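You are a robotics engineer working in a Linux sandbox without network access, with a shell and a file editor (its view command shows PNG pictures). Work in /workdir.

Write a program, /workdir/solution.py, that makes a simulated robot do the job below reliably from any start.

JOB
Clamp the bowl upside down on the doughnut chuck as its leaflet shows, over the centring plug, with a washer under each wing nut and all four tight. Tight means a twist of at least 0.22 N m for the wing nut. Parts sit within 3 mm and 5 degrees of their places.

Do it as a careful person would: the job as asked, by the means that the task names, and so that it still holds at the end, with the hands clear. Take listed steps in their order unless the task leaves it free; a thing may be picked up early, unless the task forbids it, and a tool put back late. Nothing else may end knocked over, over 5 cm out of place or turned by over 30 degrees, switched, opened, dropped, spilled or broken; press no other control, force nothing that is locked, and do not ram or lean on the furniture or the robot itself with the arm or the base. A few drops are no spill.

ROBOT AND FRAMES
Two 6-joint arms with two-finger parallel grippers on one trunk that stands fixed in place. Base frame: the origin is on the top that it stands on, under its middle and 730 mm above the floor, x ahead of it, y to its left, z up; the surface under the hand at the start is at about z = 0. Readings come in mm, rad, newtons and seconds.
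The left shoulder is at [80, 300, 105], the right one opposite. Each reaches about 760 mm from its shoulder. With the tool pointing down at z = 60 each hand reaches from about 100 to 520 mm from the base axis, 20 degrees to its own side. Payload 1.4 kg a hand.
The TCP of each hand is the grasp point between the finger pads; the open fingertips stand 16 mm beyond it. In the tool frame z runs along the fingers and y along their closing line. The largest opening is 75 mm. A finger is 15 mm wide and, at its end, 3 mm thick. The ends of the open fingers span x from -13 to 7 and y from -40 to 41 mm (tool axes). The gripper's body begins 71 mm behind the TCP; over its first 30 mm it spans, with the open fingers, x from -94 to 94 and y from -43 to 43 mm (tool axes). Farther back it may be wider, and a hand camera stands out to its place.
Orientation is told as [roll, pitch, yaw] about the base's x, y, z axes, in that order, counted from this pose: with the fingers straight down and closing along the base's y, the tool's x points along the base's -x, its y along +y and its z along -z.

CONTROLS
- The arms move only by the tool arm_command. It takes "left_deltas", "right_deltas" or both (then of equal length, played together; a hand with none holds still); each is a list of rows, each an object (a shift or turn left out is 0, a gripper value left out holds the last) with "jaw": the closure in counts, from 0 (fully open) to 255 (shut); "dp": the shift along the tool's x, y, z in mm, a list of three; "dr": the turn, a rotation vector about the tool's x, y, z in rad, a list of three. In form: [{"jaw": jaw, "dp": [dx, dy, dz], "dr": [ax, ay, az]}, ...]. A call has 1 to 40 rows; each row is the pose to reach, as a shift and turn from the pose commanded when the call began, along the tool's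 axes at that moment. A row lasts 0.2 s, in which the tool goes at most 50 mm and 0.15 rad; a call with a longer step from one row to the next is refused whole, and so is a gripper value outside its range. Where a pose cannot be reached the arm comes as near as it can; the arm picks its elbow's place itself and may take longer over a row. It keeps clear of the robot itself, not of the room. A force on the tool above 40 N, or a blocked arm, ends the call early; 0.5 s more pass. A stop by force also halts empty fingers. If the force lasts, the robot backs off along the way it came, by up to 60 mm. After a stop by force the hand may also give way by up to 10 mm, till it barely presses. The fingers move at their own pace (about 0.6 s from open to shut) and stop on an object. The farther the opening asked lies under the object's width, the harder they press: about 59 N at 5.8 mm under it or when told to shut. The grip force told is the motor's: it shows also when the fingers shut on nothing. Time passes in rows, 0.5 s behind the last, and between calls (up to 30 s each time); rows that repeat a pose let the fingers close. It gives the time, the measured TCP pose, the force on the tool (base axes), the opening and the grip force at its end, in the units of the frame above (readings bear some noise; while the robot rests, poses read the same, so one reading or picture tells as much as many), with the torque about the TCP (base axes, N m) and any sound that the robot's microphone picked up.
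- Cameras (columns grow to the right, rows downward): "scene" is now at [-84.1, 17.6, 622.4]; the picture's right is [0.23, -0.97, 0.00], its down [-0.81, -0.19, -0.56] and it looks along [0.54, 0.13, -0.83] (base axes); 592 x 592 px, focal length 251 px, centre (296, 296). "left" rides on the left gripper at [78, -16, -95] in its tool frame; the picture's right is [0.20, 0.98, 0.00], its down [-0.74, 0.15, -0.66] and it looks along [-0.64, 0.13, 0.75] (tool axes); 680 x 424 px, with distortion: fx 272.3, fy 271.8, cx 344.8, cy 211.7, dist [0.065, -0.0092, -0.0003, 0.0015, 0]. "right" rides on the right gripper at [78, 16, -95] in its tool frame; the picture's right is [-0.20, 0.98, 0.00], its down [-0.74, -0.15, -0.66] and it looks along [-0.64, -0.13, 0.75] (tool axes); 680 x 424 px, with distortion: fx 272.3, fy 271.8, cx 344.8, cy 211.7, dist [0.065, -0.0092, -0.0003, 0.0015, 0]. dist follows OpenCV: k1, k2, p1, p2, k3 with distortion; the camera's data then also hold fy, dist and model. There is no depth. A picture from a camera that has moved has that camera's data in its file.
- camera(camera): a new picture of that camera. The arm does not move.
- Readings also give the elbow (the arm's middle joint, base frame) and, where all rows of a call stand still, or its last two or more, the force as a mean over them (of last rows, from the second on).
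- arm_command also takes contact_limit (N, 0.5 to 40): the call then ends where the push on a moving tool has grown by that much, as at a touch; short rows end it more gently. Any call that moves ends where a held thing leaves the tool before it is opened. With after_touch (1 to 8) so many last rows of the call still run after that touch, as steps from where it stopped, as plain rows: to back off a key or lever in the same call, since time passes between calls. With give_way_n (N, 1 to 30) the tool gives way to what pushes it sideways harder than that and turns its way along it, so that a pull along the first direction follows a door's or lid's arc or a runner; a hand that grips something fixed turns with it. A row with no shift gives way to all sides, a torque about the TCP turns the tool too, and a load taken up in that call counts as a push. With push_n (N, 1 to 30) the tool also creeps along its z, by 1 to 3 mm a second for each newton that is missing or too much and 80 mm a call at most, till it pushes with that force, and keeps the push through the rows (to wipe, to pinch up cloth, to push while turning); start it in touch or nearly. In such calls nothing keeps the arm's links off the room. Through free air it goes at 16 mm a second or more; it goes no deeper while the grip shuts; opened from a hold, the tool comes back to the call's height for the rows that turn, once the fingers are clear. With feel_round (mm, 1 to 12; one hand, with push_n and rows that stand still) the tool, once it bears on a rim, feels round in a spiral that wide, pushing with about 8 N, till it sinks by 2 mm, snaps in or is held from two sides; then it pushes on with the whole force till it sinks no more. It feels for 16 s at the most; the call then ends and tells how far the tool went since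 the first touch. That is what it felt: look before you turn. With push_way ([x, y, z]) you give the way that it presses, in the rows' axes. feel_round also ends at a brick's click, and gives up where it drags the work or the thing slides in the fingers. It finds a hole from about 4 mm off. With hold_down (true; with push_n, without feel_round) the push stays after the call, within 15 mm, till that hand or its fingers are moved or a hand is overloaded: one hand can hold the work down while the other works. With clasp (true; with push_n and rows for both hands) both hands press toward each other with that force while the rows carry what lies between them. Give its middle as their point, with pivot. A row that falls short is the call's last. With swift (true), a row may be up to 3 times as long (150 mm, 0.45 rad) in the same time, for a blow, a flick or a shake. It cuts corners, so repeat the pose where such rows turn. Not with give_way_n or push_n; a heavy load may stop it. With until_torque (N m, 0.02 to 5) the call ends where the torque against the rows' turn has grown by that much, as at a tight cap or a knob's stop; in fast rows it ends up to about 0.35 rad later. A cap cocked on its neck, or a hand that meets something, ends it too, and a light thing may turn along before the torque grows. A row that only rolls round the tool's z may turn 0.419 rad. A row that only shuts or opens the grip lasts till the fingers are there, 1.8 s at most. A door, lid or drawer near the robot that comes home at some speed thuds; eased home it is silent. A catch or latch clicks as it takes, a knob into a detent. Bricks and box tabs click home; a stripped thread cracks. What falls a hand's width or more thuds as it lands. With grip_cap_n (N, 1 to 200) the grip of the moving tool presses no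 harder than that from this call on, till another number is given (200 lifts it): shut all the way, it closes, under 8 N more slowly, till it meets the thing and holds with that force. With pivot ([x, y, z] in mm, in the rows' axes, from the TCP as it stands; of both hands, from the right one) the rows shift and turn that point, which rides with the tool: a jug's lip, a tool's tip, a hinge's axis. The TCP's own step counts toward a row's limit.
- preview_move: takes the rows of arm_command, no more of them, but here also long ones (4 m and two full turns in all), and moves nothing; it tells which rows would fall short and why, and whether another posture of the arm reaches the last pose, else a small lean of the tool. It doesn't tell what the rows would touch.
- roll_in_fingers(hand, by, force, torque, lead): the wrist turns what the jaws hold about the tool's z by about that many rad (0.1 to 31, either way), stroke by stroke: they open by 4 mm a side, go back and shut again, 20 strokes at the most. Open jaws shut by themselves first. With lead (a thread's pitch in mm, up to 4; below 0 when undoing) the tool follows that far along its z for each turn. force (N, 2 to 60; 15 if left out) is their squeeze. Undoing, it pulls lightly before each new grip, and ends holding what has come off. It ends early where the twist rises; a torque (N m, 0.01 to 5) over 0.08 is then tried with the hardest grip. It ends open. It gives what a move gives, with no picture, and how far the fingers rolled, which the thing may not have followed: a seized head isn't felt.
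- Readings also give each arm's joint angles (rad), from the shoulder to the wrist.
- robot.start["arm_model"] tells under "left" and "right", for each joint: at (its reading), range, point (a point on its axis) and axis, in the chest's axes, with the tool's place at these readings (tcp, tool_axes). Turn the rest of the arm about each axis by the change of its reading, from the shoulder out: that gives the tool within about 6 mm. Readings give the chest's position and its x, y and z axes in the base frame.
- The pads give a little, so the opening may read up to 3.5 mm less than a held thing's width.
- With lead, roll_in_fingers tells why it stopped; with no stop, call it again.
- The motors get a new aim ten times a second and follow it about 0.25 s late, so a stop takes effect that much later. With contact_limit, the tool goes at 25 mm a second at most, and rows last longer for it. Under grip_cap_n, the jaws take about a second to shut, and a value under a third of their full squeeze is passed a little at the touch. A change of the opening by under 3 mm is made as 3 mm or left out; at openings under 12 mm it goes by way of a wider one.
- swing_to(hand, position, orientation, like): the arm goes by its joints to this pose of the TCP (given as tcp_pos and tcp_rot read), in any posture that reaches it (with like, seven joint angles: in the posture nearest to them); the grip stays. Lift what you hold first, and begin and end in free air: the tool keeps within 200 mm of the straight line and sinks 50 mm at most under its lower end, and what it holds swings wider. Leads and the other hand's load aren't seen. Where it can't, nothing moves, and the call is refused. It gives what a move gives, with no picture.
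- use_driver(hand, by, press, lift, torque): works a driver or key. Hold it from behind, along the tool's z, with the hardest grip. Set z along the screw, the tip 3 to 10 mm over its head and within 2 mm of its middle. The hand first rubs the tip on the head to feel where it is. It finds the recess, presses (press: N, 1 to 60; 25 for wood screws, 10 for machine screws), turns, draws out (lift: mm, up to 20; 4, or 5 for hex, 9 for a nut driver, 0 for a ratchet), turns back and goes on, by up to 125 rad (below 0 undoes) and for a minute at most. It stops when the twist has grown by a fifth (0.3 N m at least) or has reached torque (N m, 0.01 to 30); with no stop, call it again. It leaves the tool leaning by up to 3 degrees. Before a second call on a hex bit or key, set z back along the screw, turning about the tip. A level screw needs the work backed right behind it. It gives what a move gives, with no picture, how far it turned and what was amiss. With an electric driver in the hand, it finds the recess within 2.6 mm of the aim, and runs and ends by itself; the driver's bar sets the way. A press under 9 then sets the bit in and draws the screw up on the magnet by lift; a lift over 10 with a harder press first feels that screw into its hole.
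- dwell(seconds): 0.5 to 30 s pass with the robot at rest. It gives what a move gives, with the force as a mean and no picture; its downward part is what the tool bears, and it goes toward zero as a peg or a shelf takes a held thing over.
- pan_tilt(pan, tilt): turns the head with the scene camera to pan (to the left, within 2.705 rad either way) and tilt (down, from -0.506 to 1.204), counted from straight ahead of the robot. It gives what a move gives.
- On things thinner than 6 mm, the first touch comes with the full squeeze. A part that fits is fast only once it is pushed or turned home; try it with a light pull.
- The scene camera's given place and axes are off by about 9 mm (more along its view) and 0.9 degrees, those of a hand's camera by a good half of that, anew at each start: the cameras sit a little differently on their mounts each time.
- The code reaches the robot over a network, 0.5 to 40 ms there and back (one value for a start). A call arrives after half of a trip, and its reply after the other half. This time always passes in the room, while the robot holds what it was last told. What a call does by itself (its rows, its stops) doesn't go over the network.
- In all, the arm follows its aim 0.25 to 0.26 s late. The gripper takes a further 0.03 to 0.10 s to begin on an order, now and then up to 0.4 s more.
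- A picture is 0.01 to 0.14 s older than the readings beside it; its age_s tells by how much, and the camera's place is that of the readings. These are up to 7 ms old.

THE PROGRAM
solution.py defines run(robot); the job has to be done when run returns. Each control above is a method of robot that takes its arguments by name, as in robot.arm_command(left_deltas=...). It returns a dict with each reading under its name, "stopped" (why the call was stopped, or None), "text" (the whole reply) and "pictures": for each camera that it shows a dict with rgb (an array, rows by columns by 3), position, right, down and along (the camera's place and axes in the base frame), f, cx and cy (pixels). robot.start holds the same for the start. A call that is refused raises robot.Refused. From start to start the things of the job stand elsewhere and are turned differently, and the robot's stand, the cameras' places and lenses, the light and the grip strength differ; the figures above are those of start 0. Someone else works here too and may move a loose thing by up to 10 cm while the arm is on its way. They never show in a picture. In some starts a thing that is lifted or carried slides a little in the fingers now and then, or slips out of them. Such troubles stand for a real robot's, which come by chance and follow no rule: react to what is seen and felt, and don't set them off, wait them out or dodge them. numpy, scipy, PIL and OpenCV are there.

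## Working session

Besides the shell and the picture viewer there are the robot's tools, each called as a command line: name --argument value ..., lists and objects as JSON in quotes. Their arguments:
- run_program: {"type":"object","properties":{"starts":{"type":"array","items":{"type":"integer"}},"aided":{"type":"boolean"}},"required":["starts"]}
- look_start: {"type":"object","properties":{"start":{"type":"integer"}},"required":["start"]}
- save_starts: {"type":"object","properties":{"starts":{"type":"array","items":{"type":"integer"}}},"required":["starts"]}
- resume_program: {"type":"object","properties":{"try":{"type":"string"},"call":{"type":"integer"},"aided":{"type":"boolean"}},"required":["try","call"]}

Start 0 reads:
time_s: 0.0
left_tcp_pos: [394.3, 296.0, 116.9]
left_tcp_rot: [-0.007, 0.028, 0.002]
left_wrist_force: [0.2, 0.3, 0.2]
left_moment: [0.02, 0.04, 0.04]
left_gripper_width: 75.0
left_finger_force: 0.1
left_joint angles: [0.007, 0.442, 0.0, 1.321, 1.407, 1.562, 0.009]
left_elbow: [193.0, 299.0, 343.9]
right_tcp_pos: [396.4, -295.9, 122.0]
right_tcp_rot: [0.007, 0.033, -0.001]
right_wrist_force: [0.3, 0.7, 0.1]
right_moment: [0.01, 0.04, 0.04]
right_gripper_width: 75.0
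right_finger_force: 0.0
right_joint angles: [0.007, 0.457, 0.0, 1.279, 1.438, 1.564, 0.009]
right_elbow: [197.2, -298.9, 342.1]
chest position: [-0.0, -0.1, 105.0]
chest axes: [[1.0, 0.0, 0.0], [0.0, 1.0, 0.0], [0.0, 0.0, 1.0]]
head pan, tilt: [0.229, 0.983]
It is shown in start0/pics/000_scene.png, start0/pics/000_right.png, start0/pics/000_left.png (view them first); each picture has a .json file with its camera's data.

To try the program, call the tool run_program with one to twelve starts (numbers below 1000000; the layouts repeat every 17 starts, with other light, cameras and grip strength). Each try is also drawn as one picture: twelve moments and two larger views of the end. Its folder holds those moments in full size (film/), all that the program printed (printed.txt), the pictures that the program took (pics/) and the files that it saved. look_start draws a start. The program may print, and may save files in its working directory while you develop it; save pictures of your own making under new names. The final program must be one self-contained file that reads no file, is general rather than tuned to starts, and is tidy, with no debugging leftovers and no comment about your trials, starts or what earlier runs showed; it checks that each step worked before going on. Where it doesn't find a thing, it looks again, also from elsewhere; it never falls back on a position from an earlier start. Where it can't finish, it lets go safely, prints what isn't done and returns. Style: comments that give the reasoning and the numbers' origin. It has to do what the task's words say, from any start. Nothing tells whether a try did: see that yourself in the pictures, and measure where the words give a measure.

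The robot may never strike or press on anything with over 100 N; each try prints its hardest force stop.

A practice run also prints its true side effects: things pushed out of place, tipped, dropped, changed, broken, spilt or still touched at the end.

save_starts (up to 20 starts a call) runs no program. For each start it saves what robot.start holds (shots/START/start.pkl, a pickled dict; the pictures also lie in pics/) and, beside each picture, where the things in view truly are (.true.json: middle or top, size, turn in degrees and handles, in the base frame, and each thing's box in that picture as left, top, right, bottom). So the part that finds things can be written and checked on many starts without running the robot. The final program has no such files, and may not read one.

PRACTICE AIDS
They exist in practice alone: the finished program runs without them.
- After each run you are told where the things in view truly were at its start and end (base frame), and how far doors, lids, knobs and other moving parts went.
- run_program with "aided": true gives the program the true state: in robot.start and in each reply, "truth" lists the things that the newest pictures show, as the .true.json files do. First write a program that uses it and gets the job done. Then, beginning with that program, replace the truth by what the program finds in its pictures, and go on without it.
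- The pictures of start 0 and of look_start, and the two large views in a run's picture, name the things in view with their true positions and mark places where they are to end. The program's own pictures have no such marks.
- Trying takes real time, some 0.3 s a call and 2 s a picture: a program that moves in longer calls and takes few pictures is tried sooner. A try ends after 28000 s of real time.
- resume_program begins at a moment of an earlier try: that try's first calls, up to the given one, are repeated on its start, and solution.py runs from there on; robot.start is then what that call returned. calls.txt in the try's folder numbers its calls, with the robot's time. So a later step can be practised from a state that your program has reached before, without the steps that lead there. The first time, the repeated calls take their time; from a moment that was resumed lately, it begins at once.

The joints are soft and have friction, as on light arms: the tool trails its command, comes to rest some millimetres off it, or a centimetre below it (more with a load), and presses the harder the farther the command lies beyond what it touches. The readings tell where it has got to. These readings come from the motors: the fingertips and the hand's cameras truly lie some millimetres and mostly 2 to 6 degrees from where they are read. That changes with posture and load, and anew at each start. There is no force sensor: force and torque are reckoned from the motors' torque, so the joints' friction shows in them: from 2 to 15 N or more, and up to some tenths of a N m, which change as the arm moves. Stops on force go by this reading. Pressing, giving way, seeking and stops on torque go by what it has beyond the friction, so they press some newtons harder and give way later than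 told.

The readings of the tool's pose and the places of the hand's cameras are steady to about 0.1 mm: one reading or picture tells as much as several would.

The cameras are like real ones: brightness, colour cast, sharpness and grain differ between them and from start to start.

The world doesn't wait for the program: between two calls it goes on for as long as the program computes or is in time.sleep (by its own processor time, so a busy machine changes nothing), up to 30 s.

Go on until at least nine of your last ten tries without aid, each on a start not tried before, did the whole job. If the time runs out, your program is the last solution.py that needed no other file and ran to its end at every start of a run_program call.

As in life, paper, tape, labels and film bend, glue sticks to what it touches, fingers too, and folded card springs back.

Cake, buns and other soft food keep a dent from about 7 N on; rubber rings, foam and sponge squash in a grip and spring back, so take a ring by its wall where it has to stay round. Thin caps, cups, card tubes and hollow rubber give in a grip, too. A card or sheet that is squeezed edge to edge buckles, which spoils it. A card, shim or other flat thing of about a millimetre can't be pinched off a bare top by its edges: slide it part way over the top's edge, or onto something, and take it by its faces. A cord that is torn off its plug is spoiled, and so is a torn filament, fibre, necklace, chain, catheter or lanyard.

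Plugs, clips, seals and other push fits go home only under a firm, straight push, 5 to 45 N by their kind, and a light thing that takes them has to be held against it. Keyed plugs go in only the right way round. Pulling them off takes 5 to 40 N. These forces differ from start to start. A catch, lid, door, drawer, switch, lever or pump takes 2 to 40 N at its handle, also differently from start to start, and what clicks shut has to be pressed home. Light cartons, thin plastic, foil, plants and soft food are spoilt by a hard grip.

```bash
cd /workdir; ls -laR . | head -50; cat start0/pics/*.json; nproc; free -g; python3 -V; pip list 2>/dev/null
```

```text
.:
total 16
drwxr-xr-x  4 agent agent 4096 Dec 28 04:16 .
drwxr-xr-x 22 root  root  4096 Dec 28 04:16 ..
drwxr-xr-x  2 agent agent 4096 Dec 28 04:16 pics
drwxr-xr-x  3 agent agent 4096 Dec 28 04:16 start0

./pics:
total 8
drwxr-xr-x 2 agent agent 4096 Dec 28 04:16 .
drwxr-xr-x 4 agent agent 4096 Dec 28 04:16 ..

./start0:
total 12
drwxr-xr-x 3 agent agent 4096 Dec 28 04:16 .
drwxr-xr-x 4 agent agent 4096 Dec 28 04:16 ..
drwxr-xr-x 2 agent agent 4096 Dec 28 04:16 pics

./start0/pics:
total 1220
drwxr-xr-x 2 agent agent   4096 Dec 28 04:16 .
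drwxr-xr-x 3 agent agent   4096 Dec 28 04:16 ..
-rw-r--r-- 1 agent agent    274 Jan  1  1970 000_left.json
-rw-r--r-- 1 agent agent 310918 Jan  1  1970 000_left.png
-rw-r--r-- 1 agent agent    276 Jan  1  1970 000_right.json
-rw-r--r-- 1 agent agent 389256 Jan  1  1970 000_right.png
-rw-r--r-- 1 agent agent    192 Jan  1  1970 000_scene.json
-rw-r--r-- 1 agent agent 521506 Jan  1  1970 000_scene.png
{"position": [318.4, 280.0, 213.8], "right": [-0.2033, 0.9791, -0.0021], "down": [0.7568, 0.1586, 0.6342], "along": [0.6213, 0.1273, -0.7732], "f": 272.3, "cx": 344.8, "cy": 211.7, "fy": 271.8, "dist": [0.065, -0.0092, -0.0003, 0.0015, 0], "model": "radial", "age_s": 0.024}{"position": [321.1, -280.1, 219.2], "right": [0.2053, 0.9787, -0.0004], "down": [0.7594, -0.1589, 0.6309], "along": [0.6174, -0.1298, -0.7759], "f": 272.3, "cx": 344.8, "cy": 211.7, "fy": 271.8, "dist": [0.065, -0.0092, -0.0003, 0.0015, 0], "model": "radial", "age_s": 0.037}{"position": [-84.1, 17.6, 622.4], "right": [0.226, -0.9741, 0.0], "down": [-0.8101, -0.188, -0.5553], "along": [0.5409, 0.1255, -0.8317], "f": 251.4, "cx": 296.0, "cy": 296.0, "age_s": 0.021}2
               total        used        free      shared  buff/cache   available
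Mem:               3           0           3           0           0           3
Swap:              0           0           0
Python 3.13.15
```

View /workdir/start0/pics/000_scene.png

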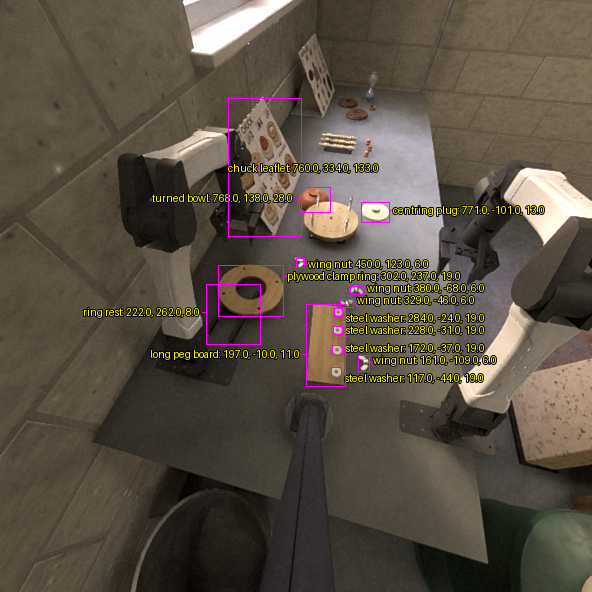

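View /workdir/start0/pics/000_right.png

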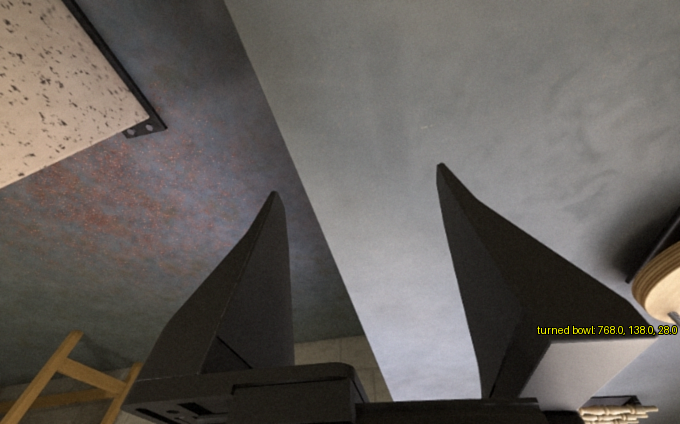

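View /workdir/start0/pics/000_left.png

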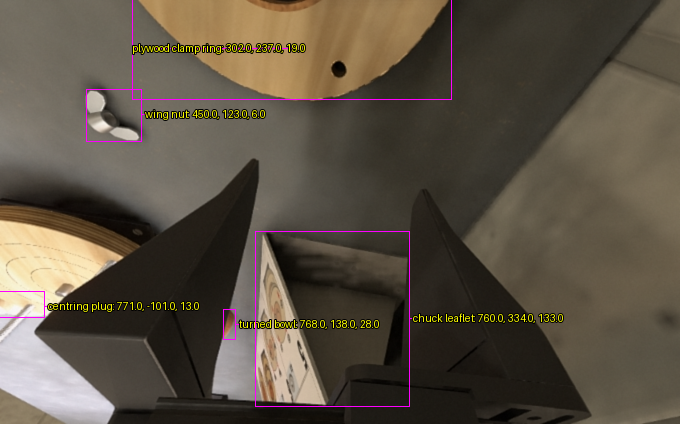

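save_starts --starts '[0,1,2,3,4,5,6,7,8,9,10,11,12,13,14,15,16]'

```text
shots/0: start.pkl, pics/000_scene.true.json, pics/000_right.true.json, pics/000_left.true.json
shots/1: start.pkl, pics/000_scene.true.json, pics/000_right.true.json, pics/000_left.true.json
shots/2: start.pkl, pics/000_scene.true.json, pics/000_right.true.json, pics/000_left.true.json
shots/3: start.pkl, pics/000_scene.true.json, pics/000_right.true.json, pics/000_left.true.json
shots/4: start.pkl, pics/000_scene.true.json, pics/000_right.true.json, pics/000_left.true.json
shots/5: start.pkl, pics/000_scene.true.json, pics/000_right.true.json, pics/000_left.true.json
shots/6: start.pkl, pics/000_scene.true.json, pics/000_right.true.json, pics/000_left.true.json
shots/7: start.pkl, pics/000_scene.true.json, pics/000_right.true.json, pics/000_left.true.json
shots/8: start.pkl, pics/000_scene.true.json, pics/000_right.true.json, pics/000_left.true.json
shots/9: start.pkl, pics/000_scene.true.json, pics/000_right.true.json, pics/000_left.true.json
shots/10: start.pkl, pics/000_scene.true.json, pics/000_right.true.json, pics/000_left.true.json
shots/11: start.pkl, pics/000_scene.true.json, pics/000_right.true.json, pics/000_left.true.json
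shots/12: start.pkl, pics/000_scene.true.json, pics/000_right.true.json, pics/000_left.true.json
shots/13: start.pkl, pics/000_scene.true.json, pics/000_right.true.json, pics/000_left.true.json
shots/14: start.pkl, pics/000_scene.true.json, pics/000_right.true.json, pics/000_left.true.json
shots/15: start.pkl, pics/000_scene.true.json, pics/000_right.true.json, pics/000_left.true.json
shots/16: start.pkl, pics/000_scene.true.json, pics/000_right.true.json, pics/000_left.true.json
```

```bash
cd /workdir; ls -R shots/0; cat shots/0/pics/000_scene.true.json; echo; python3 -c "
import pickle
d=pickle.load(open('shots/0/start.pkl','rb'))
for k,v in d.items():
    if k=='pictures':
        for c,p in v.items(): print(c,{a:(b.shape if hasattr(b,'shape') and b.ndim>1 else b) for a,b in p.items()})
    else: print(k,':',v)
"; python3 -c "
import cv2,scipy,numpy,PIL;print(cv2.__version__,scipy.__version__,numpy.__version__,PIL.__version__)"; python3 -c "import matplotlib"; python3 -c "import torch"; python3 -c "import sklearn"; which gcc g++ cc
```

```text
shots/0:
pics
start.pkl

shots/0/pics:
000_left.json
000_left.png
000_left.true.json
000_right.json
000_right.png
000_right.true.json
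000_scene.json
000_scene.png
000_scene.true.json
{"time_s": 0.0, "things": [{"name": "centring plug", "centre": [771.0, -101.0, 13.0], "size": [107.0, 107.0, 25.0], "yaw": 104.0, "tilt": 0, "foot_top_z": [0.0, 25.0], "box": [361, 202, 389, 222]}, {"name": "turned bowl", "centre": [768.0, 138.0, 28.0], "size": [123.0, 123.0, 56.0], "yaw": 145.0, "tilt": 0, "foot_top_z": [0.0, 56.0], "box": [299, 187, 330, 212]}, {"name": "plywood clamp ring", "centre": [302.0, 237.0, 19.0], "size": [190.0, 190.0, 12.0], "yaw": -9.0, "tilt": 8, "foot_top_z": [-5.0, 42.0], "box": [218, 265, 283, 316]}, {"name": "steel washer", "centre": [117.0, -44.0, 19.0], "size": [23.0, 23.0, 2.0], "yaw": 7.0, "tilt": 0, "foot_top_z": [18.0, 21.0], "box": [331, 367, 341, 377]}, {"name": "steel washer", "centre": [172.0, -37.0, 19.0], "size": [23.0, 23.0, 2.0], "yaw": 7.0, "tilt": 0, "foot_top_z": [18.0, 21.0], "box": [332, 345, 342, 355]}, {"name": "steel washer", "centre": [228.0, -31.0, 19.0], "size": [23.0, 23.0, 2.0], "yaw": 7.0, "tilt": 0, "foot_top_z": [18.0, 21.0], "box": [333, 326, 342, 334]}, {"name": "steel washer", "centre": [284.0, -24.0, 19.0], "size": [23.0, 23.0, 2.0], "yaw": 7.0, "tilt": 0, "foot_top_z": [18.0, 21.0], "box": [334, 308, 342, 316]}, {"name": "wing nut", "centre": [380.0, -68.0, 6.0], "size": [39.0, 15.0, 20.0], "yaw": -85.0, "tilt": 96, "foot_top_z": [-2.0, 15.0], "box": [350, 286, 363, 294]}, {"name": "wing nut", "centre": [450.0, 123.0, 6.0], "size": [39.0, 15.0, 20.0], "yaw": -149.0, "tilt": 96, "foot_top_z": [-2.0, 15.0], "box": [296, 258, 304, 267]}, {"name": "wing nut", "centre": [329.0, -46.0, 6.0], "size": [39.0, 15.0, 20.0], "yaw": 115.0, "tilt": 96, "foot_top_z": [-2.0, 15.0], "box": [340, 299, 353, 307]}, {"name": "wing nut", "centre": [161.0, -109.0, 6.0], "size":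 [39.0, 15.0, 20.0], "yaw": -162.0, "tilt": 96, "foot_top_z": [-2.0, 15.0], "box": [358, 355, 369, 371]}, {"name": "ring rest", "centre": [222.0, 262.0, 8.0], "size": [170.0, 82.0, 16.0], "yaw": -8.0, "tilt": 0, "foot_top_z": [0.0, 16.0], "box": [206, 284, 260, 344]}, {"name": "long peg board", "centre": [197.0, -10.0, 11.0], "size": [220.0, 92.0, 22.0], "yaw": 7.0, "tilt": 0, "foot_top_z": [0.0, 22.0], "box": [306, 304, 345, 386]}, {"name": "chuck leaflet", "centre": [760.0, 334.0, 133.0], "size": [420.0, 193.0, 265.0], "yaw": 0.0, "tilt": 0, "foot_top_z": [0.0, 265.0], "box": [228, 98, 301, 236]}]}
stopped : None
text : time_s: 0.0
left_tcp_pos: [394.3, 296.0, 116.9]
left_tcp_rot: [-0.007, 0.028, 0.002]
left_wrist_force: [0.2, 0.3, 0.2]
left_moment: [0.02, 0.04, 0.04]
left_gripper_width: 75.0
left_finger_force: 0.1
left_joint angles: [0.007, 0.442, 0.0, 1.321, 1.407, 1.562, 0.009]
left_elbow: [193.0, 299.0, 343.9]
right_tcp_pos: [396.4, -295.9, 122.0]
right_tcp_rot: [0.007, 0.033, -0.001]
right_wrist_force: [0.3, 0.7, 0.1]
right_moment: [0.01, 0.04, 0.04]
right_gripper_width: 75.0
right_finger_force: 0.0
right_joint angles: [0.007, 0.457, 0.0, 1.279, 1.438, 1.564, 0.009]
right_elbow: [197.2, -298.9, 342.1]
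chest position: [-0.0, -0.1, 105.0]
chest axes: [[1.0, 0.0, 0.0], [0.0, 1.0, 0.0], [0.0, 0.0, 1.0]]
head pan, tilt: [0.229, 0.983]
time_s : 0.0
left_tcp_pos : [394.3, 296.0, 116.9]
left_tcp_rot : [-0.007, 0.028, 0.002]
left_wrist_force : [0.2, 0.3, 0.2]
left_moment : [0.02, 0.04, 0.04]
left_gripper_width : 75.0
left_finger_force : 0.1
left_joint angles : [0.007, 0.442, 0.0, 1.321, 1.407, 1.562, 0.009]
left_elbow : [193.0, 299.0, 343.9]
right_tcp_pos : [396.4, -295.9, 122.0]
right_tcp_rot : [0.007, 0.033, -0.001]
right_wrist_force : [0.3, 0.7, 0.1]
right_moment : [0.01, 0.04, 0.04]
right_gripper_width : 75.0
right_finger_force : 0.0
right_joint angles : [0.007, 0.457, 0.0, 1.279, 1.438, 1.564, 0.009]
right_elbow : [197.2, -298.9, 342.1]
chest position : [-0.0, -0.1, 105.0]
chest axes : [[1.0, 0.0, 0.0], [0.0, 1.0, 0.0], [0.0, 0.0, 1.0]]
head pan, tilt : [0.229, 0.983]
scene {'position': array([-84.1,  17.6, 622.4]), 'right': array([ 0.226 , -0.9741,  0.    ]), 'down': array([-0.8101, -0.188 , -0.5553]), 'along': array([ 0.5409,  0.1255, -0.8317]), 'f': 251.4, 'cx': 296.0, 'cy': 296.0, 'age_s': 0.021, 'rgb': (592, 592, 3)}
right {'position': array([ 321.1, -280.1,  219.2]), 'right': array([ 2.053e-01,  9.787e-01, -4.000e-04]), 'down': array([ 0.7594, -0.1589,  0.6309]), 'along': array([ 0.6174, -0.1298, -0.7759]), 'f': 272.3, 'cx': 344.8, 'cy': 211.7, 'fy': 271.8, 'dist': array([ 0.065 , -0.0092, -0.0003,  0.0015,  0.    ]), 'model': 'radial', 'age_s': 0.037, 'rgb': (424, 680, 3)}
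left {'position': array([318.4, 280. , 213.8]), 'right': array([-0.2033,  0.9791, -0.0021]), 'down': array([0.7568, 0.1586, 0.6342]), 'along': array([ 0.6213,  0.1273, -0.7732]), 'f': 272.3, 'cx': 344.8, 'cy': 211.7, 'fy': 271.8, 'dist': array([ 0.065 , -0.0092, -0.0003,  0.0015,  0.    ]), 'model': 'radial', 'age_s': 0.024, 'rgb': (424, 680, 3)}
arm_model : {'left': {'at': [0.00698, 0.44174, 0.0, 1.32104, 1.40674, 1.56277, 0.00803], 'range': [[-2.58309, 3.01942], [-1.53589, 2.05949], [0.0, 0.0], [0.03491, 3.05433], [-1.53589, 1.53589], [0.03491, 3.10669], [-2.05949, 2.05949]], 'point': [[60.0, 300.0, -40.9], [80.0, 299.8, 0.0], [80.0, 299.8, 0.0], [192.9, 299.0, 238.7], [444.8, 297.3, 250.8], [482.2, 297.0, 175.7], [441.8, 297.0, 141.5]], 'axis': [[0.0, 0.0, -1.0], [0.007, 1.0, 0.0], [0.0, 0.0, 0.0], [0.007, 1.0, 0.0], [0.007, 1.0, 0.0], [0.9996, -0.007, -0.028], [0.0281, 0.0078, 0.9996]], 'slides': [False, False, False, False, False, False, False], 'tcp': [394.1, 296.0, 11.8], 'tool_axes': [[-0.9996, -0.001, 0.0281], [-0.0012, 1.0, -0.0078], [-0.0281, -0.0078, -0.9996]]}, 'right': {'at': [0.00768, 0.45763, 0.0, 1.27845, 1.43815, 1.56399, 0.00873], 'range': [[-2.58309, 3.01942], [-1.53589, 2.05949], [0.0, 0.0], [0.03491, 3.05433], [-1.53589, 1.53589], [0.03491, 3.10669], [-2.05949, 2.05949]], 'point': [[60.0, -300.0, -40.9], [80.0, -299.8, 0.0], [80.0, -299.8, 0.0], [196.6, -298.9, 236.9], [448.2, -297.0, 255.7], [485.2, -296.8, 180.5], [444.6, -296.8, 146.5]], 'axis': [[0.0, 0.0, 1.0], [-0.0076, 1.0, 0.0], [0.0, 0.0, 0.0], [-0.0076, 1.0, 0.0], [-0.0076, 1.0, 0.0], [-0.9994, -0.0076, 0.0328], [-0.0328, 0.0066, -0.9994]], 'slides': [False, False, False, False, False, False, False], 'tcp': [396.3, -295.9, 17.0], 'tool_axes': [[-0.9995, 0.0012, 0.0328], [0.0014, 1.0, 0.0065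], [-0.0328, 0.0066, -0.9994]]}}
4.12.0 1.16.1 2.3.5 12.3.0Traceback (most recent call last):
  File "<string>", line 1, in <module>
    import matplotlib
ModuleNotFoundError: No module named 'matplotlib'
Traceback (most recent call last):
  File "<string>", line 1, in <module>
    import torch
ModuleNotFoundError: No module named 'torch'
Traceback (most recent call last):
  File "<string>", line 1, in <module>
    import sklearn
ModuleNotFoundError: No module named 'sklearn'
which: no gcc in (/usr/local/sbin:/usr/local/bin:/usr/sbin:/usr/bin:/sbin:/bin)
which: no g++ in (/usr/local/sbin:/usr/local/bin:/usr/sbin:/usr/bin:/sbin:/bin)
which: no cc in (/usr/local/sbin:/usr/local/bin:/usr/sbin:/usr/bin:/sbin:/bin)
```

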